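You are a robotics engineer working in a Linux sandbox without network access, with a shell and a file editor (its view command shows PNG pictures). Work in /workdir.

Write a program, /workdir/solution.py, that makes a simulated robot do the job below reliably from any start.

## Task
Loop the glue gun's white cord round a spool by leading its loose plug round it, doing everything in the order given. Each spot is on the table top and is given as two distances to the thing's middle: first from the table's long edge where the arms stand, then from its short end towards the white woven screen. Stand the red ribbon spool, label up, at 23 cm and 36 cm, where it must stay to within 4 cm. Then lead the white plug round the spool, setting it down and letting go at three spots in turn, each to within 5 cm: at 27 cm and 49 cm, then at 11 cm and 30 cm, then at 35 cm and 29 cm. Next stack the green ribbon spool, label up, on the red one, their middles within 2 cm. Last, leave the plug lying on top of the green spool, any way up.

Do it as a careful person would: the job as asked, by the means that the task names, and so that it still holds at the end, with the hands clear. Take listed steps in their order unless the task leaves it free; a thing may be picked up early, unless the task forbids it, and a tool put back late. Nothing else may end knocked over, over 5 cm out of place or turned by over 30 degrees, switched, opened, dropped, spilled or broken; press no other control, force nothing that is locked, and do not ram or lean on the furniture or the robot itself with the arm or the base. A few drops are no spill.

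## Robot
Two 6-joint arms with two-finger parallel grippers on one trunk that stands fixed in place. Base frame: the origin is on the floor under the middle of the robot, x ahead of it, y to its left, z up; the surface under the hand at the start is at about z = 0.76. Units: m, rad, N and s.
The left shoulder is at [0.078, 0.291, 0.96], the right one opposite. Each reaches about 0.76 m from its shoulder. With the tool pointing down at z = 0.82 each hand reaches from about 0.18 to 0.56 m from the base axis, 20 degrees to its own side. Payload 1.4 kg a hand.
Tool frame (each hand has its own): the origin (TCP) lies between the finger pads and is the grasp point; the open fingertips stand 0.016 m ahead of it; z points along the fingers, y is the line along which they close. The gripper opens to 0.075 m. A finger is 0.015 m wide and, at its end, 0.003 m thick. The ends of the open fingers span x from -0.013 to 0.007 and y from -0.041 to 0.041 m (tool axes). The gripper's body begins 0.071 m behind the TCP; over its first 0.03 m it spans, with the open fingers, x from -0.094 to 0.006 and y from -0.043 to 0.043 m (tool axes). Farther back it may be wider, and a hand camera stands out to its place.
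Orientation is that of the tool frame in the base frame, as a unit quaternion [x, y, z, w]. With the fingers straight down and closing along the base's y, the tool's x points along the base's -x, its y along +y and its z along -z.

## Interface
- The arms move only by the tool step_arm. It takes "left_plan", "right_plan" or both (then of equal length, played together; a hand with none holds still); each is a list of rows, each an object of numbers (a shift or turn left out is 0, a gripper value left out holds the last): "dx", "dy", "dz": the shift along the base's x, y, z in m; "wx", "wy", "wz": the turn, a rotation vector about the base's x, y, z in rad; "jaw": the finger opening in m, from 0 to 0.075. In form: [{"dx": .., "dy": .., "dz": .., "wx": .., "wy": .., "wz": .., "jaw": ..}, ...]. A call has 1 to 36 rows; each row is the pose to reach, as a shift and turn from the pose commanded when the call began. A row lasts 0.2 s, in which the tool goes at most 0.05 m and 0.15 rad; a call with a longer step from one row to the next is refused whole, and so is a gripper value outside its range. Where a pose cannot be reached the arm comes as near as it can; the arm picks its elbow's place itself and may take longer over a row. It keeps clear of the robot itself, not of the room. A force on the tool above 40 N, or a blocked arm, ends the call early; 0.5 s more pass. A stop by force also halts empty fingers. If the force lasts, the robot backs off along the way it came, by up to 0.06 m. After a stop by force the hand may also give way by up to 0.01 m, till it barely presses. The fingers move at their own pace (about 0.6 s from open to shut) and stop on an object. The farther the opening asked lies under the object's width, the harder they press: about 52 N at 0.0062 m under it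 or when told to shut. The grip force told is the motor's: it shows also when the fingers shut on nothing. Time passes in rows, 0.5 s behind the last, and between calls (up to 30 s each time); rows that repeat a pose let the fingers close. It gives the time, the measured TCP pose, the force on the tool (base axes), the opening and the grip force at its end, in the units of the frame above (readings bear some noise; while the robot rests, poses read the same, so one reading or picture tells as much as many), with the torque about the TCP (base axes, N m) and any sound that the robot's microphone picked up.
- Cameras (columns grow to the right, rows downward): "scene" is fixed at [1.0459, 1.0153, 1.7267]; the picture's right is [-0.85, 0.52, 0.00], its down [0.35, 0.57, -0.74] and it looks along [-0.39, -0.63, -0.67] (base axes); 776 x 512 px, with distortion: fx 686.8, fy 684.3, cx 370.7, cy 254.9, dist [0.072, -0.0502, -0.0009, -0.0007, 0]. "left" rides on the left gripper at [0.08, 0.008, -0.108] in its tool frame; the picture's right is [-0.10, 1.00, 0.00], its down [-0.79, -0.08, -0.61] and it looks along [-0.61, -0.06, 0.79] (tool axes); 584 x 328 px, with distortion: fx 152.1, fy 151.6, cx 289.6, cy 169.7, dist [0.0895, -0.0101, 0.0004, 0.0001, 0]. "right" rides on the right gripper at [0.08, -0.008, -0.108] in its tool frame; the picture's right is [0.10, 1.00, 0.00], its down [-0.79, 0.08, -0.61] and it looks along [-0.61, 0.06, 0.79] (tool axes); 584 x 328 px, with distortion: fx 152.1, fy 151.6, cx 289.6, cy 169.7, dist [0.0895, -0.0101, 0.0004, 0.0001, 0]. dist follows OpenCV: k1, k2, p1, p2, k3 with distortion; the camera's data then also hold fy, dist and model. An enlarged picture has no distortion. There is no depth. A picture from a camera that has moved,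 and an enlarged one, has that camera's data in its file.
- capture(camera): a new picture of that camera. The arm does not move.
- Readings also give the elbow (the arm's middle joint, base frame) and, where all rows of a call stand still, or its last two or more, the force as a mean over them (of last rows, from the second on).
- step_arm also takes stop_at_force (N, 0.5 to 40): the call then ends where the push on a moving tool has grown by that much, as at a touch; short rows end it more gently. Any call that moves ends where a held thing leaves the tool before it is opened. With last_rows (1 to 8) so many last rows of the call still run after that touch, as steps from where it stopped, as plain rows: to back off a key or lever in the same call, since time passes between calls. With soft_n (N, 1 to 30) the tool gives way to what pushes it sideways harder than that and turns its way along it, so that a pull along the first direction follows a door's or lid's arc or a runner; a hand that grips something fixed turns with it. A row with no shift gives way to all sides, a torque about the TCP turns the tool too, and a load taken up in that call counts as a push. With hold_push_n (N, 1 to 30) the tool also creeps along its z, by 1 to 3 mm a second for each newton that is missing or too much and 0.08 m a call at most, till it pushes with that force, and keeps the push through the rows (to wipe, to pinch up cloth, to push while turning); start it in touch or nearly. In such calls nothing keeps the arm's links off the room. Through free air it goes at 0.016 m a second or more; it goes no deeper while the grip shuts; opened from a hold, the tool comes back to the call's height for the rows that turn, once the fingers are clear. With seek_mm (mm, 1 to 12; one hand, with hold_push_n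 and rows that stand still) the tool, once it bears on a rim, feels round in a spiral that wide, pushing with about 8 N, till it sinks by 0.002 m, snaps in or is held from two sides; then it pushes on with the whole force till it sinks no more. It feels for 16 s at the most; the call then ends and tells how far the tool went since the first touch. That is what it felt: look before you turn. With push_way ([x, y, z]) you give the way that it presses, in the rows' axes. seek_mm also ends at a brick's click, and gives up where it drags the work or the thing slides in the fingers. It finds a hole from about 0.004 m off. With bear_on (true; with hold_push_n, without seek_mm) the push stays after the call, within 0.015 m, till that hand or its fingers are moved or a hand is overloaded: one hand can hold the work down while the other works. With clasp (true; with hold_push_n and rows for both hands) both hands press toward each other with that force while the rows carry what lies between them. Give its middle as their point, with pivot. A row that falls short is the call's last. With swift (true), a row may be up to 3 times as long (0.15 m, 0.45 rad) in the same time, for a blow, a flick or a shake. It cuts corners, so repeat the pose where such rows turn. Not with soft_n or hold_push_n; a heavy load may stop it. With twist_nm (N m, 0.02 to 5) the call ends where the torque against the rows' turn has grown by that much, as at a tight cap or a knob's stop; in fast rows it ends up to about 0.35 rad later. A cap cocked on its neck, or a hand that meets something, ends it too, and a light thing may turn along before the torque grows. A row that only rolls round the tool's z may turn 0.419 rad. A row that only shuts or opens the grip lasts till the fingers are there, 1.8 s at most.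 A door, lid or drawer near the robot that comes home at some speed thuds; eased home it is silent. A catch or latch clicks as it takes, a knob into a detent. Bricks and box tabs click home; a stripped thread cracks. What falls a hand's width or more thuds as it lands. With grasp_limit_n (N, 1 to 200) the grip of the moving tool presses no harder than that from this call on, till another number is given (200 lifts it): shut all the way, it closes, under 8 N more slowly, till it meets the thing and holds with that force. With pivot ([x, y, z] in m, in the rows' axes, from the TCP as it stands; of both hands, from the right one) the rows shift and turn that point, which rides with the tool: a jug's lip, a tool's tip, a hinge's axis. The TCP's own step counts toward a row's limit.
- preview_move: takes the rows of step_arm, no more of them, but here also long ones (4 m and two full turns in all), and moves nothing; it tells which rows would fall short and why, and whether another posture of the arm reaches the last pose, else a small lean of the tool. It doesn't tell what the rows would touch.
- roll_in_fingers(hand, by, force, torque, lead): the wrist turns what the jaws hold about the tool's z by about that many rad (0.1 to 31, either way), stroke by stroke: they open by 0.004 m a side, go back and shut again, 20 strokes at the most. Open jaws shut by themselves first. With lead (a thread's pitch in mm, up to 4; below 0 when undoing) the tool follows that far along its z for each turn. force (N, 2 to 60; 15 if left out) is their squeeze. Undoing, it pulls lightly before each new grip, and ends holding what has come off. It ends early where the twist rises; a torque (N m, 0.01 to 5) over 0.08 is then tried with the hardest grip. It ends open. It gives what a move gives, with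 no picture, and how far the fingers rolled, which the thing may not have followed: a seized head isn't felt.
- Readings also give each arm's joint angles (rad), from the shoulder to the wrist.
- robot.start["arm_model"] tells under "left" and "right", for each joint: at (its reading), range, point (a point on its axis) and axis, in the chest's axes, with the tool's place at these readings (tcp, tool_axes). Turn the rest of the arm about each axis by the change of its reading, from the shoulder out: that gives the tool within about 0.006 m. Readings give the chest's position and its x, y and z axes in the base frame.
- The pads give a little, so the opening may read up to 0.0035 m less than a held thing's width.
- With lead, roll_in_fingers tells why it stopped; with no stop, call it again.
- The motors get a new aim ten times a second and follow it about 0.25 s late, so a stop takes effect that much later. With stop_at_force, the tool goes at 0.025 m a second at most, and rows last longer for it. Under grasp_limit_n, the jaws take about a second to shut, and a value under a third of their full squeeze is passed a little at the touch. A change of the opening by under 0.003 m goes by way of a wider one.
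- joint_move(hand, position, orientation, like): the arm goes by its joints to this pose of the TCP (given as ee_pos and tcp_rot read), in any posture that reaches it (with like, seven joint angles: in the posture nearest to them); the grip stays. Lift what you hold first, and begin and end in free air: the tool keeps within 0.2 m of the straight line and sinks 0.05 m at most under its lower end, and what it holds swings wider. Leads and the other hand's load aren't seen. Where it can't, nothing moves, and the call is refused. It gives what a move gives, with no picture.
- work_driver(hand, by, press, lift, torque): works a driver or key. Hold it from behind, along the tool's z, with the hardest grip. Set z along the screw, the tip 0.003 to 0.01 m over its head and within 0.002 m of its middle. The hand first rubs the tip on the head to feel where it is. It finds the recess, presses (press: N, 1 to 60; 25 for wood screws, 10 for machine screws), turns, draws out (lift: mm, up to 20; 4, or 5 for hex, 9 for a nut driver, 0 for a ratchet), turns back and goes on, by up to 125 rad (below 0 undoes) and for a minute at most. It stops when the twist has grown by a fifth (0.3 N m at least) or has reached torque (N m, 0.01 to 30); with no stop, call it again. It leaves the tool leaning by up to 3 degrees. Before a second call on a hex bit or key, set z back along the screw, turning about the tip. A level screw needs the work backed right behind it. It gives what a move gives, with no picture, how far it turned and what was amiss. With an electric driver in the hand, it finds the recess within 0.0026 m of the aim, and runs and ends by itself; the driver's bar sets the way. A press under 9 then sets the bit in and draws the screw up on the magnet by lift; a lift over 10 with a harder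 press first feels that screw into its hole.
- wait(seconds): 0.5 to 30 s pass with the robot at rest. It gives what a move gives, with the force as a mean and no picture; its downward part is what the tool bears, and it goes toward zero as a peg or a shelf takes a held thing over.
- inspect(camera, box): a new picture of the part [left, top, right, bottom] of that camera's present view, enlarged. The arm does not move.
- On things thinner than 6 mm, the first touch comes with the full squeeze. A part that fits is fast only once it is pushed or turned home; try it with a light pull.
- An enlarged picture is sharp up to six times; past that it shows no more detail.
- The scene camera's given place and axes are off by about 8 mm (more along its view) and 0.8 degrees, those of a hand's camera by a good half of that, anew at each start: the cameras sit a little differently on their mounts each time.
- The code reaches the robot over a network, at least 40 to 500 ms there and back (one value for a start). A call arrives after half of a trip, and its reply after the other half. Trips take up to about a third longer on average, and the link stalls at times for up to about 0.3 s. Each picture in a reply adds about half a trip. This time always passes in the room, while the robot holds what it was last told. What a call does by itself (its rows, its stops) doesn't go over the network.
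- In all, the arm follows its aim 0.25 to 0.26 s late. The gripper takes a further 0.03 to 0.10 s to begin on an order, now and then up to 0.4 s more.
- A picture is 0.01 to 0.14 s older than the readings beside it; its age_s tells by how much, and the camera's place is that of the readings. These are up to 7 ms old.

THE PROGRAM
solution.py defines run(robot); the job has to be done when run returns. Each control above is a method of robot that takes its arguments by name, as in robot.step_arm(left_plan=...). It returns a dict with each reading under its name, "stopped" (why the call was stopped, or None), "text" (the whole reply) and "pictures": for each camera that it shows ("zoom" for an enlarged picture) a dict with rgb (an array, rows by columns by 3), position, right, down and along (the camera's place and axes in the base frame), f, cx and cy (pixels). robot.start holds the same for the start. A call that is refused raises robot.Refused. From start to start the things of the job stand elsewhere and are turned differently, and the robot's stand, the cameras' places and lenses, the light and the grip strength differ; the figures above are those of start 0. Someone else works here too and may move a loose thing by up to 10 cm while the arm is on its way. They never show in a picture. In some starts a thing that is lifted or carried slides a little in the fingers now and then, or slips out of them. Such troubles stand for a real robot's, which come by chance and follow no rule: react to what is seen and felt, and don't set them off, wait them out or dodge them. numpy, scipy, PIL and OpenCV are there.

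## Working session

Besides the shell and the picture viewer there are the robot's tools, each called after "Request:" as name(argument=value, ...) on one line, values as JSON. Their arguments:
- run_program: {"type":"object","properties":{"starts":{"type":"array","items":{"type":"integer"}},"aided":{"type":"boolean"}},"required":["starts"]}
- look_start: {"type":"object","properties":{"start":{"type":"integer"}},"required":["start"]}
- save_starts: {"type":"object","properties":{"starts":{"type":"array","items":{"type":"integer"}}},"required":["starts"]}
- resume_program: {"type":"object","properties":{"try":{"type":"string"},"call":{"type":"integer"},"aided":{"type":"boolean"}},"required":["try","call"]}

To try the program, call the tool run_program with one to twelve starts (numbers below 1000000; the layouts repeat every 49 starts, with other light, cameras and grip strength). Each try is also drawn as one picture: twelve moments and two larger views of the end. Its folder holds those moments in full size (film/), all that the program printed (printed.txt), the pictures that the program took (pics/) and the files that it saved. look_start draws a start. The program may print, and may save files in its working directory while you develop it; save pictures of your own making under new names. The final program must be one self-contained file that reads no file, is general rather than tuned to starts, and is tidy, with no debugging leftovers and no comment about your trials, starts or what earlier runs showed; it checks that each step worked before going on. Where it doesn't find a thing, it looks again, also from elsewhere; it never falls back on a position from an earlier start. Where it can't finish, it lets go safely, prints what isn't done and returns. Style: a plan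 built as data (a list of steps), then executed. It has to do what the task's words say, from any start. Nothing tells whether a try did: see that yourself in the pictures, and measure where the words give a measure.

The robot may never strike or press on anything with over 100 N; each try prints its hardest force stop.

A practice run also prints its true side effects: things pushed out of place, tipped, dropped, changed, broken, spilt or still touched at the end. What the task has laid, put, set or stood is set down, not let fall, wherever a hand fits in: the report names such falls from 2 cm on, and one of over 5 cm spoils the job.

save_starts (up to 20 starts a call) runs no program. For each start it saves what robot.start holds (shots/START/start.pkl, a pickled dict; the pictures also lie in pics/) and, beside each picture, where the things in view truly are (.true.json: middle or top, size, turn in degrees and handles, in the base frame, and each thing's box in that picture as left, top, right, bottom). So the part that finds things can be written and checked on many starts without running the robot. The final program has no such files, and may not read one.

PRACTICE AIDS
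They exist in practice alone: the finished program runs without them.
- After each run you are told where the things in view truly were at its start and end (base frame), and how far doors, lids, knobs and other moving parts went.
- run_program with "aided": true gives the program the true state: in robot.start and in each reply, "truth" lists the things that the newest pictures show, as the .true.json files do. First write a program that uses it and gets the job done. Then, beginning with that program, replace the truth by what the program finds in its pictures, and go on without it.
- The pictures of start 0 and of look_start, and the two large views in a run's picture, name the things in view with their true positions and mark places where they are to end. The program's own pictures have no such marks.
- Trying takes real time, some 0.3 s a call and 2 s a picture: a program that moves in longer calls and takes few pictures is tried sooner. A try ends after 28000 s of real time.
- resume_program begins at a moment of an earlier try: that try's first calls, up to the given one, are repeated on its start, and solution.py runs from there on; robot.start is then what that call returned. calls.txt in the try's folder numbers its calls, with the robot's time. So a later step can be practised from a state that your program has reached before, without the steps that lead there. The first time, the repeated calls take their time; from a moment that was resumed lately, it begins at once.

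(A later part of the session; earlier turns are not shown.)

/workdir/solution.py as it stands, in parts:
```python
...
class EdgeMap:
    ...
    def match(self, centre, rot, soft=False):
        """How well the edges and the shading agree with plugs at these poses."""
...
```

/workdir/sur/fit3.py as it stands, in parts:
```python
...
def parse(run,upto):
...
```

View /workdir/runs/029_start1/film.png

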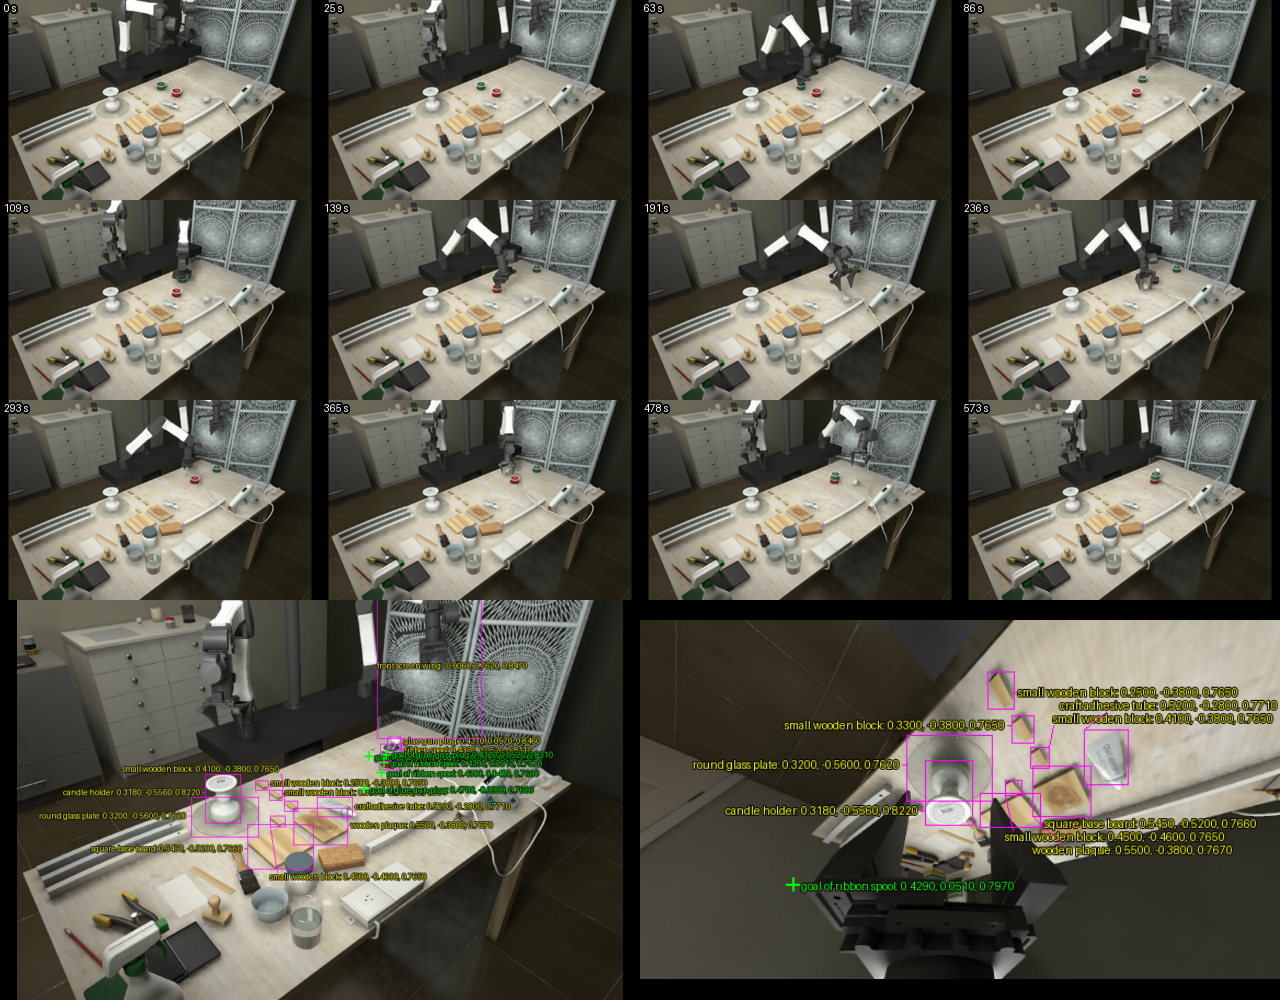

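```bash
cd /workdir && ls -lt dev | head -80; ls runs | sed 's/_start.*//' | uniq -c | tr '\n' ' '; du -sh runs; df -h /workdir | tail -1
```

```text
total 274044
-rw-r--r-- 1 agent agent       549 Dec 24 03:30 ed.py
-rw-r--r-- 1 agent agent    924857 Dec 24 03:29 a.png
-rw-r--r-- 1 agent agent      1466 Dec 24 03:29 top.py
-rw-r--r-- 1 agent agent       927 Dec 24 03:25 exp6.py
-rw-r--r-- 1 agent agent        11 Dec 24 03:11 s1.py
-rw-r--r-- 1 agent agent      3655 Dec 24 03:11 x.py
-rw-r--r-- 1 agent agent      2055 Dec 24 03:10 gr.py
-rw-r--r-- 1 agent agent      1074 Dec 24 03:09 ih.py
-rw-r--r-- 1 agent agent      1007 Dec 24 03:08 far2.py
-rw-r--r-- 1 agent agent       548 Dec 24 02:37 sb4.py
-rw-r--r-- 1 agent agent       475 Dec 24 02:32 sb3.py
-rw-r--r-- 1 agent agent       879 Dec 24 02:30 sb2.py
-rw-r--r-- 1 agent agent    222251 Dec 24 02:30 spres.pkl
-rw-r--r-- 1 agent agent      2695 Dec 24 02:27 sb.py
-rw-r--r-- 1 agent agent 173159226 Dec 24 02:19 spset.pkl
-rw-r--r-- 1 agent agent      1271 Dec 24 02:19 spset.py
-rw-r--r-- 1 agent agent      1024 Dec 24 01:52 off2.py
-rw-r--r-- 1 agent agent      1091 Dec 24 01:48 ph.py
-rw-r--r-- 1 agent agent      1260 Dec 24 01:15 off.py
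-rw-r--r-- 1 agent agent      2113 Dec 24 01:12 zb.py
-rw-r--r-- 1 agent agent      1051 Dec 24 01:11 sc.py
-rw-r--r-- 1 agent agent       745 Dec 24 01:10 fits.py
-rw-r--r-- 1 agent agent    868110 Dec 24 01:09 b.png
-rw-r--r-- 1 agent agent      1428 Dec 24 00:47 ts.py
-rw-r--r-- 1 agent agent      1662 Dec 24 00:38 fp.py
-rw-r--r-- 1 agent agent      2203 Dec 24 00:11 tb.py
-rw-r--r-- 1 agent agent   3057338 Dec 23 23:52 feat.pkl
-rw-r--r-- 1 agent agent   1669495 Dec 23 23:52 cand.pkl
-rw-r--r-- 1 agent agent      1525 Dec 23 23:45 learn.py
-rw-r--r-- 1 agent agent      1814 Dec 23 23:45 feat.py
-rw-r--r-- 1 agent agent      1139 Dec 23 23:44 cand.py
-rw-r--r-- 1 agent agent  77499156 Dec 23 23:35 bench.pkl
-rw-r--r-- 1 agent agent      1212 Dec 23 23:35 mk.py
-rw-r--r-- 1 agent agent       899 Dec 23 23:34 bias.py
-rw-r--r-- 1 agent agent       421 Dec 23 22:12 pk.py
-rw-r--r-- 1 agent agent       414 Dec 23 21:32 whole.py
-rw-r--r-- 1 agent agent       966 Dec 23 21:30 stages.py
-rw-r--r-- 1 agent agent      2310 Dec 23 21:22 tp3.py
-rw-r--r-- 1 agent agent      2139 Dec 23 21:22 tp.py
-rw-r--r-- 1 agent agent      2268 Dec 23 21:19 cal2.py
-rw-r--r-- 1 agent agent      1019 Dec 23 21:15 tp5.py
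-rw-r--r-- 1 agent agent       605 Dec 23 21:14 tp4.py
-rw-r--r-- 1 agent agent       832 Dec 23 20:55 far.py
-rw-r--r-- 1 agent agent      1833 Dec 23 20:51 cal.py
-rw-r--r-- 1 agent agent     20692 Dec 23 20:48 ref.pkl
-rw-r--r-- 1 agent agent      2023 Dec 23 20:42 tp2.py
-rw-r--r-- 1 agent agent      8610 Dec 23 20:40 c_plug_old.py
-rw-r--r-- 1 agent agent      1804 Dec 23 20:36 pb2.py
-rw-r--r-- 1 agent agent      1056 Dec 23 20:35 pb.py
-rw-r--r-- 1 agent agent      1257 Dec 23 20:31 probe.py
-rw-r--r-- 1 agent agent      1479 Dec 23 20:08 fd.py
-rw-r--r-- 1 agent agent       894 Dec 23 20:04 plugset.py
-rw-r--r-- 1 agent agent       690 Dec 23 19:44 t.py
-rw-r--r-- 1 agent agent      1400 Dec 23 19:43 cam.py
-rw-r--r-- 1 agent agent      1177 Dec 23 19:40 br2.py
-rw-r--r-- 1 agent agent       764 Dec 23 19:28 lay.py
-rw-r--r-- 1 agent agent      1001 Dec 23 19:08 brief.py
-rw-r--r-- 1 agent agent      2313 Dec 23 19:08 exp3.py
-rw-r--r-- 1 agent agent      1612 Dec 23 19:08 rec.py
-rw-r--r-- 1 agent agent      1541 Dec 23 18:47 exp5.py
-rw-r--r-- 1 agent agent       515 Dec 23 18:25 truthplug.py
-rw-r--r-- 1 agent agent       712 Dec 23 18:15 exp4.py
-rw-r--r-- 1 agent agent       446 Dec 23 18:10 cord.py
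-rw-r--r-- 1 agent agent       587 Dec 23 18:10 resume.py
-rw-r--r-- 1 agent agent      1214 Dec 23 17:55 sheet.py
-rw-r--r-- 1 agent agent      1587 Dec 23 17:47 tv.py
-rw-r--r-- 1 agent agent      1196 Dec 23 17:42 exp2.py
-rw-r--r-- 1 agent agent      5700 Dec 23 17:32 exp1.py
-rw-r--r-- 1 agent agent      4531 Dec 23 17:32 lib2.py
-rw-r--r-- 1 agent agent      1500 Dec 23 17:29 reach.py
-rw-r--r-- 1 agent agent      2264 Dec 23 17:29 lib1.py
-rw-r--r-- 1 agent agent      1526 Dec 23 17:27 lib0.py
-rw-r--r-- 1 agent agent       705 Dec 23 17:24 kin.py
-rw-r--r-- 1 agent agent   4743131 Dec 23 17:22 m3.png
-rw-r--r-- 1 agent agent   4910874 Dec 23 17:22 m2.png
-rw-r--r-- 1 agent agent   4651563 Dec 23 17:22 m1.png
-rw-r--r-- 1 agent agent   4880125 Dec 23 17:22 m0.png
-rw-r--r-- 1 agent agent       685 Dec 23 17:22 m2.py
-rw-r--r-- 1 agent agent    915700 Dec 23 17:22 s0_left.png
      6 018       1 019       2 020      12 021       1 022       2 023       6 024      12 025      10 026       6 027       1 028      10 029 3.5G	runs
/dev/vda        252G  5.4G   76G   7% /
```

```bash
cd /workdir && cat src/b_view.py
```

```text
# ---------------------------------------------------------------- seeing

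class View:
    """A picture together with the geometry of the camera that took it."""

    def __init__(self, picture, shift=0.0):
        self.rgb = picture["rgb"].astype(np.float32)
        self.position = np.array(picture["position"]) + shift
        self.axes = np.array([picture["right"], picture["down"], picture["along"]])
        self.focal = np.array([picture["f"], picture.get("fy", picture["f"])])
        self.centre = np.array([picture["cx"], picture["cy"]])
        self.dist = np.array(picture.get("dist", np.zeros(5)), float)
        self.size = np.array(self.rgb.shape[1::-1])
        self.clear = np.ones(self.rgb.shape[:2], np.uint8)

    def hide(self, solids):
        """Mark what lies behind these convex solids as not shown."""
        for corners in solids:
            cv2.fillConvexPoly(self.clear, cv2.convexHull(self.project(corners).round().astype(np.int32)), 0)

    def project(self, points):
        """Pixels of points in the base frame."""
        local = (points - self.position) @ self.axes.T
        x, y = np.moveaxis(local[..., :2] / np.maximum(local[..., 2:], 1e-4), -1, 0)
        field = np.sum((np.maximum(abs(self.centre), abs(self.size - self.centre)) / self.focal) ** 2)
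        r2 = np.minimum(x * x + y * y, min(field, 4.5))
        k1, k2, _, _, k3 = self.dist
        scale = 1 + r2 * (k1 + r2 * (k2 + r2 * k3))
        return np.clip(np.stack([x * scale, y * scale], -1) * self.focal + self.centre, -2e4, 2e4)

    def rays(self, pixels):
        flat = (np.reshape(pixels, (-1, 1, 2)) - self.centre) / self.focal
        flat = cv2.undistortPoints(flat, np.eye(3), self.dist)[:, 0]
        return unit(np.c_[flat, np.ones(len(flat))] @ self.axes).reshape(np.shape(pixels)[:-1] + (3,))

    def nearest(self, point, guess, doubt, depth_doubt=np.inf):
        """The place on the line of sight through a point that best suits a guess (doubt by axis) and the point's depth."""
        sight = point - self.position
        weights, own = sight / doubt ** 2, sight @ sight / depth_doubt ** 2
        return self.position + sight * ((guess - self.position) @ weights + own) / (sight @ weights + own)

    def sample(self, points):
        """The picture resampled at a grid of points, and which of them it shows."""
        pixels = self.project(points).astype(np.float32)
        shown = cv2.remap(self.clear, pixels, None, cv2.INTER_NEAREST) > 0
        return cv2.remap(self.rgb, pixels, None, cv2.INTER_LINEAR, borderMode=cv2.BORDER_REPLICATE), shown

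    def from_above(self, centre, half, step):
        """The level of centre seen from above, rows along x and columns along y: picture, shown, points."""
        x, y = (np.arange(-round(h / step), round(h / step) + 1) * step for h in np.broadcast_to(half, 2))
        points = centre + np.stack(np.meshgrid(x, y, [0.0], indexing="ij"), -1)[:, :, 0]
        return (*self.sample(points), points)


def blur(image, sigma):
    return cv2.GaussianBlur(image.astype(np.float32), (0, 0), sigma)


def correlate(image, kernel):
    return cv2.filter2D(image.astype(np.float32), -1, kernel.astype(np.float32), borderType=cv2.BORDER_CONSTANT)


def table_colour(view):
    """The colour of the bare table top in this picture."""
    rgb, shown, _ = view.from_above(np.array([0.45, 0.0, TABLE_Z]), (0.2, 0.3), 0.005)
    pixels = rgb[shown] if shown.sum() > 50 else view.rgb.reshape(-1, 3)
    light = pixels.sum(1)
    return np.median(pixels[light >= np.percentile(light, 40)], axis=0)


def find_edge(points, weight, inward, spread=0.2):
    """The straight line through the most edge points, as (point on it, inward normal), or None."""
    best = (0.0, None, None)
    for angle in np.arange(-spread, spread, 0.003):
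        normal = turn_z(angle) @ inward
        offsets = points @ normal
        votes, bins = np.histogram(offsets, np.arange(-1.5, 1.5, 0.002), weights=weight)
        votes = ndimage.uniform_filter1d(votes, 3) * 3
        if votes.max() > best[0]:
            best = (votes.max(), normal, bins[votes.argmax()] + 0.001)
    support, normal, offset = best
    if support < 0.08:
        return None
    on_line = points[abs(points @ normal - offset) < 0.004]
    middle = on_line.mean(0)
    across = np.r_[np.linalg.svd((on_line - middle)[:, :2], full_matrices=False)[2][1], 0.0]
    return middle, across * np.sign(across @ inward), support


def table_edge(view, inward, centre, half):
    """The table top's edge that faces the given way, within half of centre."""
    step = 0.002
    rgb, shown, points = view.from_above(at_height(centre, TABLE_Z), half, step)
    tone = np.log(blur(rgb, 1.0) + 8) - np.log(table_colour(view) + 8)
    light = tone.mean(2)
    like_table = shown & (light > -0.75) & (np.ptp(tone, axis=2) < 0.22)
    axis, sign = int(abs(inward[1])), int(inward.sum())
    rise = sign * np.gradient(light, axis=axis)
    inside = np.roll(ndimage.uniform_filter1d(like_table * 1.0, 13, axis), -9 * sign, axis)
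    outside = np.roll(ndimage.uniform_filter1d(light, 9, axis), 6 * sign, axis)
    crest = (rise > 0.035) & (rise >= ndimage.maximum_filter1d(rise, 5, axis))
    crest &= (inside > 0.9) & (outside < np.roll(light, -4 * sign, axis) - 0.2)
    crest &= ndimage.binary_erosion(shown, iterations=5)
    return find_edge(points[crest], np.full(crest.sum(), step), inward)


def colour_share(rgb, white, colour):
    """How red or green each pixel is, from 0 to 1."""
    r, g, b = np.moveaxis(rgb / white, -1, 0)
    if colour == "red":
        return np.clip(((r - np.maximum(g, b)) / (r + 0.1) - 0.12) / 0.2, 0, 1)
    return np.clip(((g - np.maximum(r, b - 0.03)) / (g + 0.1) - 0.04) / 0.1, 0, 1)


def ring(inner, outer):
    """An averaging kernel over a ring, radii in pixels."""
    n = int(outer) + 2
    radius = np.hypot(*np.mgrid[-n:n + 1, -n:n + 1])
    kernel = np.clip(radius - inner + 0.5, 0, 1) * np.clip(outer - radius + 0.5, 0, 1)
    return kernel / kernel.sum()


def ring_angles(kernel):
    """The direction of each pixel of a kernel from its middle."""
    n = len(kernel) // 2
    return np.arctan2(*np.mgrid[-n:n + 1, -n:n + 1][::-1])


def spot_spool(view, colour, centre, half):
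    """Rough middle of the top of the spool of this colour within half of centre, or None."""
    step = 0.003
    rgb, shown, points = view.from_above(centre, half, step)
    share = colour_share(rgb, table_colour(view), colour) * shown
    score = correlate(share, ring(-1, 0.028 / step)) - 2 * correlate(share, ring(0.075 / step, 0.09 / step))
    best = np.unravel_index(score.argmax(), score.shape)
    return points[best] if score[best] > 0.1 else None


def edge_tensor(rgb, sigma, floor):
    """Strength of edges (0 to 1) times cos and sin of twice their normal's angle."""
    tone = np.log(blur(rgb, sigma) + 10)
    tone = np.dstack([tone.mean(2), 2 * (tone[..., 2] - tone[..., 0])])
    a, b = np.gradient(tone, axis=(0, 1))
    aa, bb, ab = (a * a).sum(2), (b * b).sum(2), (a * b).sum(2)
    norm = aa + bb + floor ** 2
    return (aa - bb) / norm, 2 * ab / norm


def ribbon_band(eye, scale, step):
    """An averaging kernel over the ribbon that shows beside a spool's top, given the eye's place from that top."""
    drop, rim = 0.028 / (0.028 + eye[2] / scale), SPOOL_RADIUS * scale / step
    shift = eye[:2] * drop / step
    n = int(rim + min(abs(shift).max(), rim))
    x, y = np.mgrid[-n:n + 1, -n:n + 1]
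    band = (np.hypot(x - shift[0], y - shift[1]) < RIBBON_RADIUS * scale * (1 - drop) / step - 2) & (np.hypot(x, y) > rim + 2)
    return band / max(band.sum(), 0.5 * rim ** 2)


def measure_spool(view, colour, guess):
    """Middle of a spool's top from its label, rim and ribbon, whose size gives the distance; None if they don't show."""
    step, white = 0.0007, table_colour(view)
    rgb, shown, points = view.from_above(guess, 0.075, step)
    cos2, sin2 = (part * shown for part in edge_tensor(rgb, 1.2, 0.02))
    share = (colour_share(rgb, white, colour) - 2 * colour_share(rgb, white, OTHER_COLOUR[colour])) * shown
    unlike_rim = abs(share) + np.clip((0.45 - (rgb / white).mean(2)) / 0.2, 0, 1) * shown
    best, top = 0.56, None
    for scale in np.arange(0.76, 1.28, 0.012):
        label, rim = LABEL_RADIUS * scale / step, SPOOL_RADIUS * scale / step
        score = 0.3 * correlate(share, ring(label - 5, label - 2)) - 0.5 * correlate(unlike_rim, ring(label + 2, rim - 2))
        for radius, weight in ((label, 0.6), (rim, 0.4)):
            kernel = ring(radius - 0.7, radius + 0.7)
            angle = 2 * ring_angles(kernel)
            score += weight * (correlate(cos2, kernel * np.cos(angle)) + correlate(sin2, kernel * np.sin(angle)))
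        score /= np.maximum(correlate(shown, ring(label, rim)), 0.65)
        score += 0.3 * correlate(share, ribbon_band(view.position - guess, scale, step))
        if score.max() > best:
            middle = points[np.unravel_index(score.argmax(), score.shape)]
            best, top = score.max(), view.position + (middle - view.position) / scale
    measure_spool.best = best  # DEV
    return top


def label_hidden(view, colour, top):
    """The share of a spool's label that something broader than its print, or than a cord, hides."""
    rgb, shown, points = view.from_above(top, 0.04, 0.001)
    label = shown & (gap(points, top) < LABEL_RADIUS - 0.002)
    other = ndimage.binary_opening(colour_share(rgb, table_colour(view), colour) < 0.3, ring(-1, 5) > 0)
    return (other & label).sum() / max(label.sum(), 1000)


def measure_foot(view, colour, guess):
    """Middle of a spool's foot on the level of guess, from the near lower edge of its ribbon; None if that is hidden."""
    step = 0.001
    rgb, shown, points = view.from_above(guess, 0.08, step)
    share, score = colour_share(rgb, table_colour(view), colour) * shown, 0.0
    for inner, outer, weight in ((-0.003, 0.0, 1), (0.0, 0.003, -1), (0.003, 0.03, -2)):
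        kernel = ring((RIBBON_RADIUS + inner) / step, (RIBBON_RADIUS + outer) / step)
        kernel *= np.cos(ring_angles(kernel) - heading(view.position - guess)) > 0.4
        score = score + weight * correlate(share, kernel / kernel.sum())
    best = np.unravel_index(score.argmax(), score.shape)
    return points[best] if score[best] > 0.25 else None


def camera_shift(view, pos, rot, opening):
    """How far a hand camera truly sits from its stated place (tool axes), judged by the fingertips; or None."""
    step, n = 0.00025, 28
    middle = pos + rot @ FINGERTIP
    sight = unit(middle - view.position)
    across = unit(rot[:, 1] - sight * (sight @ rot[:, 1]))
    back = np.cross(across, sight) * -np.sign(np.cross(across, sight) @ rot[:, 0])
    rows, cols = np.mgrid[-n:n + 1, -n:n + 1] * step
    tips, strengths = [], []
    for side in (-1, 1):
        nominal = middle + side * rot[:, 1] * (opening / 2 + 0.001)
        a, b = np.mgrid[-90:91, -90:91] * step
        points = nominal + a[..., None] * back + side * b[..., None] * across
        light = np.log(blur(view.sample(points)[0].mean(2), 1.0) + 10)
        inside = (rows > 0) & (cols > -0.0009 - 0.1 * rows) & (cols < 0.0011 + 0.62 * rows)
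        outside = ndimage.binary_dilation(inside, iterations=7) & ~inside
        score = correlate(light, outside / outside.sum() - inside / inside.sum())[n:-n, n:-n]
        best = np.unravel_index(score.argmax(), score.shape)
        tips.append(points[n:-n, n:-n][best])
        strengths.append(score[best])
    apart = tips[1] - tips[0]
    scale = (opening + 0.002) / np.linalg.norm(apart)
    if min(strengths) < 0.5 or abs(scale - 1) > 0.1 or abs(unit(apart) @ back) > 0.04:
        return None
    return rot.T @ (middle - view.position - scale * (np.mean(tips, 0) - view.position))
```

```bash
cd /workdir && cat src/c_plug.py; cat dev/stages.py dev/pk.py dev/ed.py
```

```text
# The plug's own axes: x across its pins, y along its cord, z from the pins to its back. Origin: its body's middle.
PLUG_HALF, PLUG_ROUND = np.array([0.015, 0.017, 0.011]), 0.006
PIN_PLACE, PIN_RADIUS, PIN_LENGTH = 0.0095, 0.002, 0.019
SLEEVE_RADIUS, SLEEVE_LENGTH, CORD_RADIUS = 0.0042, 0.0155, 0.0019
Plug = namedtuple("Plug", "score centre rot")
PLUG_FAINT, PLUG_SURE = 0.12, 0.24  # the least scores of a plug in one picture and, as a mean, in two

# What a part's outline gains from an edge along it (two layers), pays for its length and gains from a whiter inside.
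BODY_WEIGHTS, LEAD_WEIGHTS, PIN_WEIGHTS = np.float32([(1, 1, cost, white, white) for cost, white in
                                                      ((0.48, 0.28), (0.7, 0.68), (0.42, 0.0))])


def plug_rods():
    """The plug as short round rods: middle, direction, radius, length, the two faces they join and weights."""
    rods = []

    def add(a, b, radius, count, weights, faces=np.zeros((2, 3))):
        a, b = np.array(a), np.array(b)
        for part in (np.arange(count) + 0.5) / count:
            for side in (-1, 1):
                rods.append((a + part * (b - a), side * unit(b - a), radius, np.linalg.norm(b - a) / count, faces, weights))

    core = PLUG_HALF - PLUG_ROUND
    for i in range(3):
        along, u, v = np.roll(np.eye(3), -i, axis=0)
        for faces in np.array([(u, v), (u, -v), (-u, v), (-u, -v)]):
            add((faces.sum(0) - 1.2 * along) * core, (faces.sum(0) + 1.2 * along) * core, PLUG_ROUND, 4, BODY_WEIGHTS, faces)
    root, end = PLUG_HALF[1], PLUG_HALF[1] + SLEEVE_LENGTH
    add((0, root, 0), (0, end, 0), SLEEVE_RADIUS, 3, LEAD_WEIGHTS)
    add((0, end, 0), (0, end + 0.01, 0), CORD_RADIUS, 2, LEAD_WEIGHTS)
    for x in (-PIN_PLACE, PIN_PLACE):
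        add((x, 0, -PLUG_HALF[2]), (x, 0, -PLUG_HALF[2] - PIN_LENGTH), PIN_RADIUS, 4, PIN_WEIGHTS)
    return [np.array(part, np.float32) for part in zip(*rods)]


def plug_marks():
    """Points on the body's bare faces and on its rounded creases: place, direction (none on a face), faces."""
    middle, way, radius, _, faces, _ = (part[::4] for part in RODS)
    marks = [(m + r * unit(f.sum(0)), w, f) for m, w, r, f in zip(middle, way, radius, faces) if f.any()]
    for face in np.array([(1, 0, 0), (-1, 0, 0), (0, -1, 0), (0, 0, 1)]):
        for a, b in np.mgrid[-1:2, -1:2].reshape(2, -1).T:
            inside = 0.8 * (a * np.roll(face, 1) + b * np.roll(face, 2)) * (PLUG_HALF - PLUG_ROUND)
            marks.append((face * PLUG_HALF + inside, np.zeros(3), (face, face)))
    return [np.array(part, np.float32) for part in zip(*marks)]


RODS = plug_rods()
MARKS = plug_marks()


def plug_extent(rot, way):
    """How far plugs so turned reach from their middle in a direction."""
    return (RODS[2] + (way @ rot) @ RODS[0].T).max(-1)


def plug_outline(centre, rot, eye):
    """The outline that plugs at these poses show to the eye: points, directions and visible lengths."""
    middle, way, radius, length, faces, _ = RODS
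    rot = rot.astype(np.float32)
    sight = unit((eye - centre).astype(np.float32)[:, None] @ rot - middle)
    normal = np.cross(way, sight)
    lengths = length * np.linalg.norm(normal, axis=-1)
    normal = unit(normal + 1e-9)
    points = middle + radius[:, None] * normal
    lengths *= ((normal * faces[:, 0]).sum(-1) >= 0) & ((normal * faces[:, 1]).sum(-1) >= 0)
    slabs = (np.float32([-1, 1])[:, None, None, None] * np.float32(PLUG_HALF - 0.002) - points) / (sight + 1e-9)
    behind = (slabs.min(0).max(-1) < slabs.max(0).min(-1)) & (slabs.max(0).min(-1) > 0) & ~faces.any((1, 2))
    back = np.swapaxes(rot, 1, 2)
    return centre[:, None] + points @ back, way @ back, lengths * ~behind


class EdgeMap:
    """The sharp edges and the shading of a view, on a plane through a point and square to the line of sight."""

    STEP = 0.0006

    def __init__(self, view, centre, half):
        self.eye, self.half = view.position, round(half / self.STEP)
        sight = unit(centre - self.eye)
        across = unit(np.cross(view.axes[1], sight))
        self.axes = np.array([across, np.cross(sight, across), sight])
        self.focal = np.linalg.norm(centre - self.eye) / self.STEP
        rows, cols = np.mgrid[-self.half:self.half + 1, -self.half:self.half + 1] * self.STEP
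        self.points = centre + cols[..., None] * self.axes[0] + rows[..., None] * self.axes[1]
        rgb, shown = view.sample(self.points)
        r, g, b = np.moveaxis(np.log(rgb + 10), 2, 0)
        green = np.maximum(g - (r + b) / 2 - np.percentile(g - (r + b) / 2, 30) - 0.08, 0)
        tone = np.dstack([(r + g + b) / 3, b - r - 2 * green])
        fine, middle, coarse = (np.array(np.gradient(blur(tone, sigma), axis=(0, 1))) for sigma in (0.9, 2.0, 4.0))
        b, a = fine * np.clip(1 - (fine * coarse).sum(0) / ((fine * fine).sum(0) + 1e-9), 0, 1)
        aa, bb, ab = (a * a).sum(2), (b * b).sum(2), (a * b).sum(2)
        noise = max(2.5 * np.sqrt(np.median((aa + bb)[shown])), 0.003) if shown.any() else 1.0
        norm = np.maximum(aa + bb, 0.8 * ndimage.maximum_filter(aa + bb, 3)) + noise ** 2
        b, a = middle[..., 1] / np.sqrt((middle[..., 1] ** 2).sum(0) + 0.008 ** 2)
        layers = [(aa - bb) / norm, 2 * ab / norm, np.ones_like(norm), a, b]
        self.sharp = blur(np.where(shown[..., None], np.dstack(layers), [0, 0, 0.8, 0, 0]), 0.55)
        self.soft = blur(self.sharp, 1.5) * np.float32([1.4, 1.4, 1, 1.2, 1.2])
        b, a = middle[..., 0]
        norm = a * a + b * b + 0.007 ** 2
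        self.shade = np.dstack([(a * a - b * b) / norm, 2 * a * b / norm, 0.5 - (a * a + b * b) / norm])
        self.shade = (self.shade * shown[..., None]).astype(np.float32)

    def pixels(self, points):
        local = (points - self.eye) @ self.axes.T
        return (local[..., :2] / local[..., 2:] * self.focal + self.half).astype(np.float32)

    def lines(self, points, ways):
        """Pixels of short lines, and their directions in the map."""
        pixels = self.pixels(points)
        return pixels, heading(self.pixels(points + 0.002 * ways) - pixels)

    @staticmethod
    def factors(angle):
        """What turns the map's layers into the evidence for an outline with this direction."""
        return np.stack([-np.cos(2 * angle), -np.sin(2 * angle), -np.ones_like(angle), np.sin(angle), -np.cos(angle)], -1)

    def outline(self, centre, rot):
        """Pixels along the outlines of plugs at these poses, with their directions and their weights."""
        points, ways, lengths = plug_outline(centre, rot, self.eye)
        kept = np.argsort(-lengths, axis=1)[:, :56]
        poses = np.arange(len(kept))[:, None]
        return (*self.lines(points[poses, kept], ways[poses, kept]), lengths[poses, kept, None] / 0.1 * RODS[5][kept])

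    def match(self, centre, rot, soft=False):
        """How well the edges and the shading agree with plugs at these poses."""
        pixels, angle, weights = self.outline(centre, rot)
        found = cv2.remap(self.soft if soft else self.sharp, pixels, None, cv2.INTER_LINEAR)
        score = (found * self.factors(angle) * weights).sum((1, 2))
        place, way, faces = MARKS
        back = np.swapaxes(rot, 1, 2)
        facing = np.einsum("nk,mfk->nmf", (unit(self.eye - centre)[:, None] @ rot)[:, 0], faces).min(-1)
        pixels, angle = self.lines(centre[:, None] + place @ back, way @ back)
        found = cv2.remap(self.shade, pixels, None, cv2.INTER_LINEAR)
        crease = 0.037 * np.clip(facing / 0.3 - 0.5, 0, 1) * (1 + (found[..., :2] * self.factors(angle)[..., :2]).sum(-1))
        face = 0.058 * np.clip(facing / 0.7 - 0.4, 0, 1) * found[..., 2]
        return score + np.where(way.any(1), crease, face).sum(-1)

    def scan(self, centre, rots, within):
        """For each orientation, the best score of the outline alone and its place within a distance of centre."""
        reach = round(within / self.STEP / 2)
        layers = np.moveaxis(self.sharp @ (self.factors(np.float32(np.arange(24) * np.pi / 12)) * BODY_WEIGHTS).T, 2, 0)
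        layers = np.array([blur(ndimage.maximum_filter(layer, 3), 1.0)[::2, ::2] for layer in layers])
        windows = np.lib.stride_tricks.sliding_window_view(layers, (2 * reach + 1,) * 2, (1, 2))
        pixels, angle, weights = self.outline(centre + np.zeros((len(rots), 1)), rots)
        cols, rows = np.moveaxis(np.clip((pixels / 2).round().astype(int) - reach, 0, windows.shape[1] - 1), 2, 0)
        found, step = [], 2 * np.linalg.norm(centre - self.eye) / self.focal
        for kind, row, col, share, rot in zip((angle * 12 / np.pi).round().astype(int) % 24, rows, cols, weights[..., 0], rots):
            score = np.tensordot(share.astype(np.float32), windows[kind, row, col], 1)
            down, right = np.array(np.unravel_index(score.argmax(), score.shape)) - reach
            found.append(Plug(score.max(), centre + step * (right * self.axes[0] + down * self.axes[1]), rot))
        return found


def refine_plug(edges, plug, level, stages):
    """Improve a pose of the plug by ever finer random trials; poses in which it rests on the level are favoured."""
    def score(centres, rots, soft=False):
        lifted = centres[:, 2] - level - plug_extent(rots, -UP)
        strain = (rots[:, 2, 1] / 0.6) ** 2 + (1 - rots[:, 2, 2]) ** 2 + np.minimum((lifted / 0.011) ** 2, 8)
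        return edges.match(centres, rots, soft) - 0.02 * strain

    _, centre, rot = plug
    spread = np.array([0.0012, 0.0012, min(0.055 * edges.focal * edges.STEP, 0.01), 0.17, 0.17, 0.17])
    for stage in stages:
        steps = np.random.default_rng(stage).standard_normal((80, 6)) * spread * 0.92 ** stage
        frame = np.array([*edges.axes[:2], unit(centre - edges.eye)])
        scores = score(centre + steps[:, :3] @ frame, Rotation.from_rotvec(steps[:, 3:]).as_matrix() @ rot, stage < 6)
        step = steps[np.argsort(-scores)[:6]].mean(0)
        centre, rot = centre + step[:3] @ frame, Rotation.from_rotvec(step[3:]).as_matrix() @ rot
    return Plug(score(centre[None], rot[None])[0], centre, rot)


def best_apart(plugs, count):
    """The best of these poses, leaving out those that are much like a better one."""
    kept = []
    for plug in sorted(plugs, key=lambda plug: -plug.score):
        if len(kept) < count and all(gap(plug.centre, o.centre) > 0.01 or np.trace(plug.rot.T @ o.rot) < 2.65 for o in kept):
            kept.append(plug)
    return kept


def find_plug(view, guess, within, level):
    """The likeliest poses of a plug that rests on a level within a distance of the guess."""
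    angles = grid(np.arange(0, 360, 12), (-50, -20, 0, 20, 45), (0, -20, 20, -45, 45, -65, 65, -90, 90, -125, 125, 180))
    rots = Rotation.from_euler("ZXY", np.transpose(angles), degrees=True).as_matrix()
    doubt, centre = np.array([within / 2, within / 2, 0.008]), guess
    for within, rots, sizes in ((within, rots[::3], [1.0]), (0.012, rots, [0.9, 1.0, 1.1])):
        centre = view.nearest(centre, at_height(guess, level + 0.026), doubt)
        edges = EdgeMap(view, centre, within + 0.055)
        starts = [plug for size in sizes for plug in edges.scan(edges.eye + (centre - edges.eye) / size, rots, within)]
        if len(sizes) == 1:
            starts = [plug._replace(centre=view.nearest(plug.centre, at_height(guess, level + 0.026), doubt)) for plug in starts]
        found = best_apart([refine_plug(edges, plug, level, range(0, 10, 2)) for plug in best_apart(starts, 16)], 4)
        centre = found[0].centre
    found = best_apart([refine_plug(edges, plug, level, range(2, 18)) for plug in found], 4)
    twins = [found[0]._replace(rot=found[0].rot @ twin) for twin in Rotation.create_group("O").as_matrix()]
    twins = best_apart([refine_plug(edges, plug, level, (5, 8, 11)) for plug in twins], 3)
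    found += [refine_plug(edges, plug, level, range(2, 18)) for plug in twins]
    return best_apart(found, 3)


def track_plug(view, plug, within, level):
    """The pose of a plug that is turned about as given and lies within a distance of the given place."""
    edges = EdgeMap(view, plug.centre, within + 0.055)
    rots = Rotation.from_rotvec(0.17 * np.r_[np.zeros((1, 3)), np.eye(3), -np.eye(3)]).as_matrix() @ plug.rot
    starts = [start for size in (0.9, 1.0, 1.1) for start in edges.scan(edges.eye + (plug.centre - edges.eye) / size, rots, within)]
    return best_apart([refine_plug(edges, start, level, range(4, 18)) for start in best_apart(starts, 4)], 1)[0]


def agreed_plug(views, found, level):
    """The pose that suits two views best, given the poses found in each; None if they agree on none.

    Its score is the lower, the farther the lines of sight cross from where a plug on this level would be.
    """
    pairs = [(plug, track_plug(views[1], plug, 0.03, level)) for plug in found[0]]
    pairs += [(track_plug(views[0], plug, 0.03, level), plug) for plug in found[1]]
    pairs = [(a, b) for a, b in pairs if min(a.score, b.score) > PLUG_FAINT and angle_between(a.rot, b.rot) < 0.5]
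    pair = max(pairs, key=lambda pair: pair[0].score + pair[1].score, default=None)
    if pair is None or pair[0].score + pair[1].score < 2 * PLUG_SURE:
        return None
    scores, centres, rots = map(np.array, zip(*pair))
    rot = Rotation.from_matrix(rots).mean(scores).as_matrix()
    eyes = np.array([view.position for view in views])
    sights = centres - eyes
    crossing = eyes + sights * np.linalg.lstsq(sights.T * [1, -1], eyes[1] - eyes[0], rcond=None)[0][:, None]
    resting, seen = level + plug_extent(rot, -UP), np.array([crossing[:, 2].mean(), centres[:, 2].mean()])
    height = resting if (abs(seen - resting) < 0.016).any() else np.median([resting, *seen])
    note("     heights", *np.round((np.array([crossing[:, 2].mean(), *centres[:, 2]]) - level - plug_extent(rot, -UP)) * 1000), "miss", np.linalg.norm(crossing[0] - crossing[1]), scores)
    score = scores.mean() - 10 * max(abs(seen[0] - resting) - 0.015, 0.0)
    centre = (eyes + sights * (height - eyes[:, 2:]) / sights[:, 2:]).mean(0)
    return Plug(score, centre, rot) if score > PLUG_FAINT else None


import sys; sys.path.insert(0,'/workdir/dev')
from sheet import *
import glob
for f in ('a_head','b_view'): exec(open(f'/workdir/src/{f}.py').read())
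ims=[];L=[]; tags=sys.argv[1].split(',')
for r in sum([sorted(glob.glob('/workdir/runs/'+a.replace('_','_start'))) for a in sys.argv[2:]],[]):
  D=data(r); l=open(r+'/log.txt').readline(); o=np.array(l[l.index('[')+1:l.index(']')].split(),float)
  for t in tags:
    d=[d for d in D if d['cam']=='scene' and d['tag']==t]
    if not d: ims.append(np.zeros((10,10,3))); L.append(''); continue
    d=d[-1]; v=View(d['pic']); im=v.rgb
    if not d['zoom']:
        c=v.project(o+[0.08,-0.08,0.02]).astype(int); im=np.pad(v.rgb,((200,200),(200,200),(0,0)))[c[1]+200-100:c[1]+200+100,c[0]+200-150:c[0]+200+150]
    ims.append(im); L.append(r.split('/')[-1].replace('start','')+' '+t)
n=len(tags) if len(tags)>2 else 6 if len(ims)>8 else 4
n=n if n<7 else (n+1)//2
sheet(ims,w=min(400,1900//n),cols=n,labels=L,aspect=0.66)
"""pk.py 021_46:2,3 021_12:5,6 -> sheet of recorded pictures"""
import sys; sys.path.insert(0,'/workdir/dev')
from sheet import *
ims=[];L=[]
for a in sys.argv[1:]:
    r,k=a.split(':'); D=data('/workdir/runs/'+r.replace('_','_start'))
    for i in map(int,k.split(',')): ims.append(D[i]['pic']['rgb']); L.append(f'{r} {i}')
n=min(len(ims),3 if len(ims)<7 else 4); sheet(ims,w=1400//max(n,3),cols=n,labels=L,aspect=0.58)
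def sub(f,a,b,n=1):
    f='/workdir/'+(f if '/' in f else {'a':'src/a_head.py','b':'src/b_view.py','c':'src/c_plug.py','d':'src/d_arm.py','e':'src/e_job.py'}[f])
    s=open(f).read(); assert s.count(a)==n,(f,a,s.count(a)); open(f,'w').write(s.replace(a,b))
def between(f,a,b,new):
    f='/workdir/'+(f if '/' in f else {'a':'src/a_head.py','b':'src/b_view.py','c':'src/c_plug.py','d':'src/d_arm.py','e':'src/e_job.py'}[f])
    s=open(f).read(); assert s.count(a)==1,(a,s.count(a)); i=s.index(a); k=s.index(b,i+1); open(f,'w').write(s[:i]+new+s[k:])
```

```bash
cd /workdir && cat > final.py <<'EOF'
"""Builds the tidy solution.py from src/."""
import re, ast
parts = []
for f in ("a_head", "b_view", "c_plug", "d_arm", "e_job"):
    text = open(f"/workdir/src/{f}.py").read()
    lines = [l for l in text.split("\n") if not re.match(r"\s*note\w*\(", l) and not l.rstrip().endswith("# DEV")]
    parts.append("\n".join(lines).strip("\n"))
out = "\n\n\n".join(parts) + "\n"
ast.parse(out)
assert "note" not in out and "DEV" not in out
open("/workdir/solution.py", "w").write(out)
print(len(out.split("\n")), "lines; longest", max(map(len, out.split("\n"))))
EOF
python3 final.py && python3 -m pyflakes solution.py 2>&1 | head; cat dev/exp4.py dev/exp5.py dev/cord.py dev/resume.py dev/truthplug.py; ls dev | tail -60 | tr '\n' ' '
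```

```text
1391 lines; longest 140
python3.13: No module named pyflakes
def run(robot):
    robot,j=resumed(robot,0)
    try:
        h=j.hands[1]; p0,r0=h.pose(); note(np.degrees(h.reach.wrist_angles(p0,r0)))
        def go(x,y,dz,turn,step=0.015):
            h.follow([(np.array([x,y,p0[2]+dz]),turn_z(np.radians(turn))@r0)],step); snap(j,f'{x} {y} {dz} {turn}')
        go(0.44,-0.02,0.01,30)
        go(0.30,0.0,0.01,40)
        go(0.20,0.02,0.01,50)
        go(0.28,0.02,0.01,40)
        go(0.36,0.0,0.01,30)
        go(0.46,-0.03,0.01,20)
        go(0.36,0.0,0.15,30)
        go(0.22,0.0,0.25,30)
        go(0.22,0.1,0.35,30)
        go(0.25,0.15,0.2,10)
        go(0.27,0.17,0.1,0)
        go(0.31,0.15,0.01,-20)
    finally:
        _pickle.dump(_DATA,open('data.pkl','wb'))
def run(robot):
    j=Job(robot); L,Rr=j.hands; rng=np.random.default_rng(0); out=[]
    for h in j.hands: j.park(h)
    def rows(h,way):
        return [dict(zip(("dx","dy","dz","wx","wy","wz"),np.r_[p-h.aim[0],Rotation.from_matrix(r@h.aim[1].T).as_rotvec()].tolist())) for p,r in way]
    def ways(h,a,b,n):
        a0,a1=h.reach.wrist_angles(*a),h.reach.wrist_angles(*b)
        return [(a[0]+t*(b[0]-a[0]),tool_rotation(*(a0+t*(a1-a0)))) for t in np.linspace(0,1,n+1)[1:]]
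    while len(out)<330:
        c=np.array([rng.uniform(0.33,0.5),rng.uniform(0,0.14),0.81]); W=[]
        body=len(out)>=250
        ang=rng.uniform(0.6,2.9); d=np.array([np.cos(ang),np.sin(ang),0])
        for h,sg in((L,1),(Rr,-1)):
            end=c+sg*0.02*d+UP*rng.uniform(0,0.03); st=end+sg*0.16*unit(d+[0,0.7,0])
            if body:
                if (len(out)%2)==(h is L): W.append([h.aim]*36); continue
                st=np.array([0.36,rng.uniform(-0.15,0.2),rng.uniform(0.8,0.92)]); end=st-[0.24,0,0]
            r=tool_rotation(heading(end-h.reach.base),rng.uniform(-0.2,0.9),rng.uniform(-0.6,0.6),rng.uniform(-1.8,1.8))
            W.append(ways(h,h.aim,(st,r),6)+ways(h,(st,r),(end,r),30))
        if any((h.reach.spare(np.array([p for p,_ in w[5:]]),np.array([r for _,r in w[5:]]))<0.005).any() for h,w in zip(j.hands,W)): continue
        try: t=robot.preview_move(left_plan=rows(L,W[0]),right_plan=rows(Rr,W[1]))['text']
        except robot.Refused as e: t='REF '+str(e)
        out.append((W,t))
    _pickle.dump(out,open('probe.pkl','wb'))
import sys; sys.path.insert(0,'/workdir/dev')
from sheet import *
D=data(sys.argv[1]); box=eval(sys.argv[2]) if len(sys.argv)>2 else (80,150,560,450)
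idx=[i for i,d in enumerate(D) if d['cam']=='scene' and not d['zoom']]
w=int(sys.argv[3]) if len(sys.argv)>3 else 450
sheet([D[i]['pic']['rgb'][box[1]:box[3],box[0]:box[2]] for i in idx],w=w,cols=1800//w,labels=[f"c{D[i]['n']} {D[i]['tag']}" for i in idx],aspect=(box[3]-box[1])/(box[2]-box[0]))

def resumed(robot,layout):
    class R: pass
    robot=_Rec(robot)
    robot.start=_pickle.load(open(f'/workdir/shots/{layout}/start.pkl','rb'))
    j=Job(robot); j.link.reading=robot.wait(seconds=0.5)
    for h in j.hands: h.aim=h.pose()
    return robot,j
def snap(j,tag):
    r=j.link.robot.capture(camera='scene'); _DATA[-1]['tag']=tag
    t=_TRUTH['plug']; note(tag,'plug',t['centre'],t['yaw'],t['tilt'],[x['centre'] for x in r['truth'] if x['name']=='ribbon spool'],[(x['centre'],x['yaw']) for x in r['truth'] if x['name'] in('hot glue gun','wooden slat')],'call',j.link.robot.n)
def see_plug(self,hand):
    if hand is None:
        self.link.robot.capture(camera='scene')
    else:
        hand.look(self.plug.centre if gap(self.plug.centre,hand.pose()[0])<0.07 else hand.pose()[0],0.06)
    t=_TRUTH['plug']; C=np.array(t['centre']); C[2]+=0.008*np.cos(np.radians(t['tilt']))
    self.plug=Plug(C,np.radians(t['yaw']+90))
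    note('   PLUG',t['centre'],t['yaw'],t['tilt'], [x['centre'] for x in _DATA[-1]['truth'] if x['name']=='ribbon spool'],'call',self.link.robot.n)
Job.see_plug=see_plug
fd.py feat.pkl feat.py fits.py fp.py gr.py ih.py kin.py lay.py learn.py lib0.py lib1.py lib2.py m0.png m1.png m2.png m2.py m3.png mk.py mont.py off.py off2.py pb.py pb2.py ph.py pk.py plugset.py probe.py reach.py rec.py ref.pkl resume.py s0_left.png s0_right.png s0_scene.png s1.py sb.py sb2.py sb3.py sb4.py sc.py sheet.py spres.pkl spset.pkl spset.py stages.py t.py tb.py top.py tp.py tp2.py tp3.py tp4.py tp5.py truthplug.py ts.py tv.py whole.py x.py zb.py 
```

```bash
cd /workdir && cd dev && python3 stages.py red,s1,s2,s3,end 029_1 029_5 029_72 029_76 && cat sheet.py
```

```text
import sys,pickle,cv2,numpy as np
def data(run):
    D=pickle.load(open(run+'/data.pkl','rb'))
    for d in D:
        if d['pic'].get('jpg') is not None: d['pic']['rgb']=cv2.imdecode(d['pic'].pop('jpg'),1)
    return D
def sheet(ims,out='/workdir/dev/a.png',w=300,cols=6,labels=None,aspect=0.6):
    o=[]
    for i,im in enumerate(ims):
        if im.ndim==2: im=np.dstack([im]*3)
        im=np.clip(im,0,255).astype(np.uint8)
        h=int(w*aspect); s=min(w/im.shape[1],h/im.shape[0])
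        im=cv2.resize(np.ascontiguousarray(im[:,:,::-1]),(int(im.shape[1]*s),int(im.shape[0]*s)),interpolation=cv2.INTER_AREA)
        im=np.pad(im,((0,h-im.shape[0]),(0,w-im.shape[1]),(0,0)))
        cv2.putText(im,str(labels[i] if labels else i),(3,14),0,0.45,(255,0,255),1); o.append(im)
    while len(o)%cols: o.append(o[0]*0)
    cv2.imwrite(out,np.vstack([np.hstack(o[i:i+cols]) for i in range(0,len(o),cols)]))
if __name__=='__main__':
    D=data(sys.argv[1])
    idx=[i for i,d in enumerate(D) if len(sys.argv)<3 or eval(sys.argv[2])]
    w=int(sys.argv[3]) if len(sys.argv)>3 else 300
    sheet([D[i]['pic']['rgb'] for i in idx],w=w,cols=1800//w,labels=[f"{i} c{D[i]['n']} {D[i]['cam']} {D[i]['tag']}" for i in idx])
```

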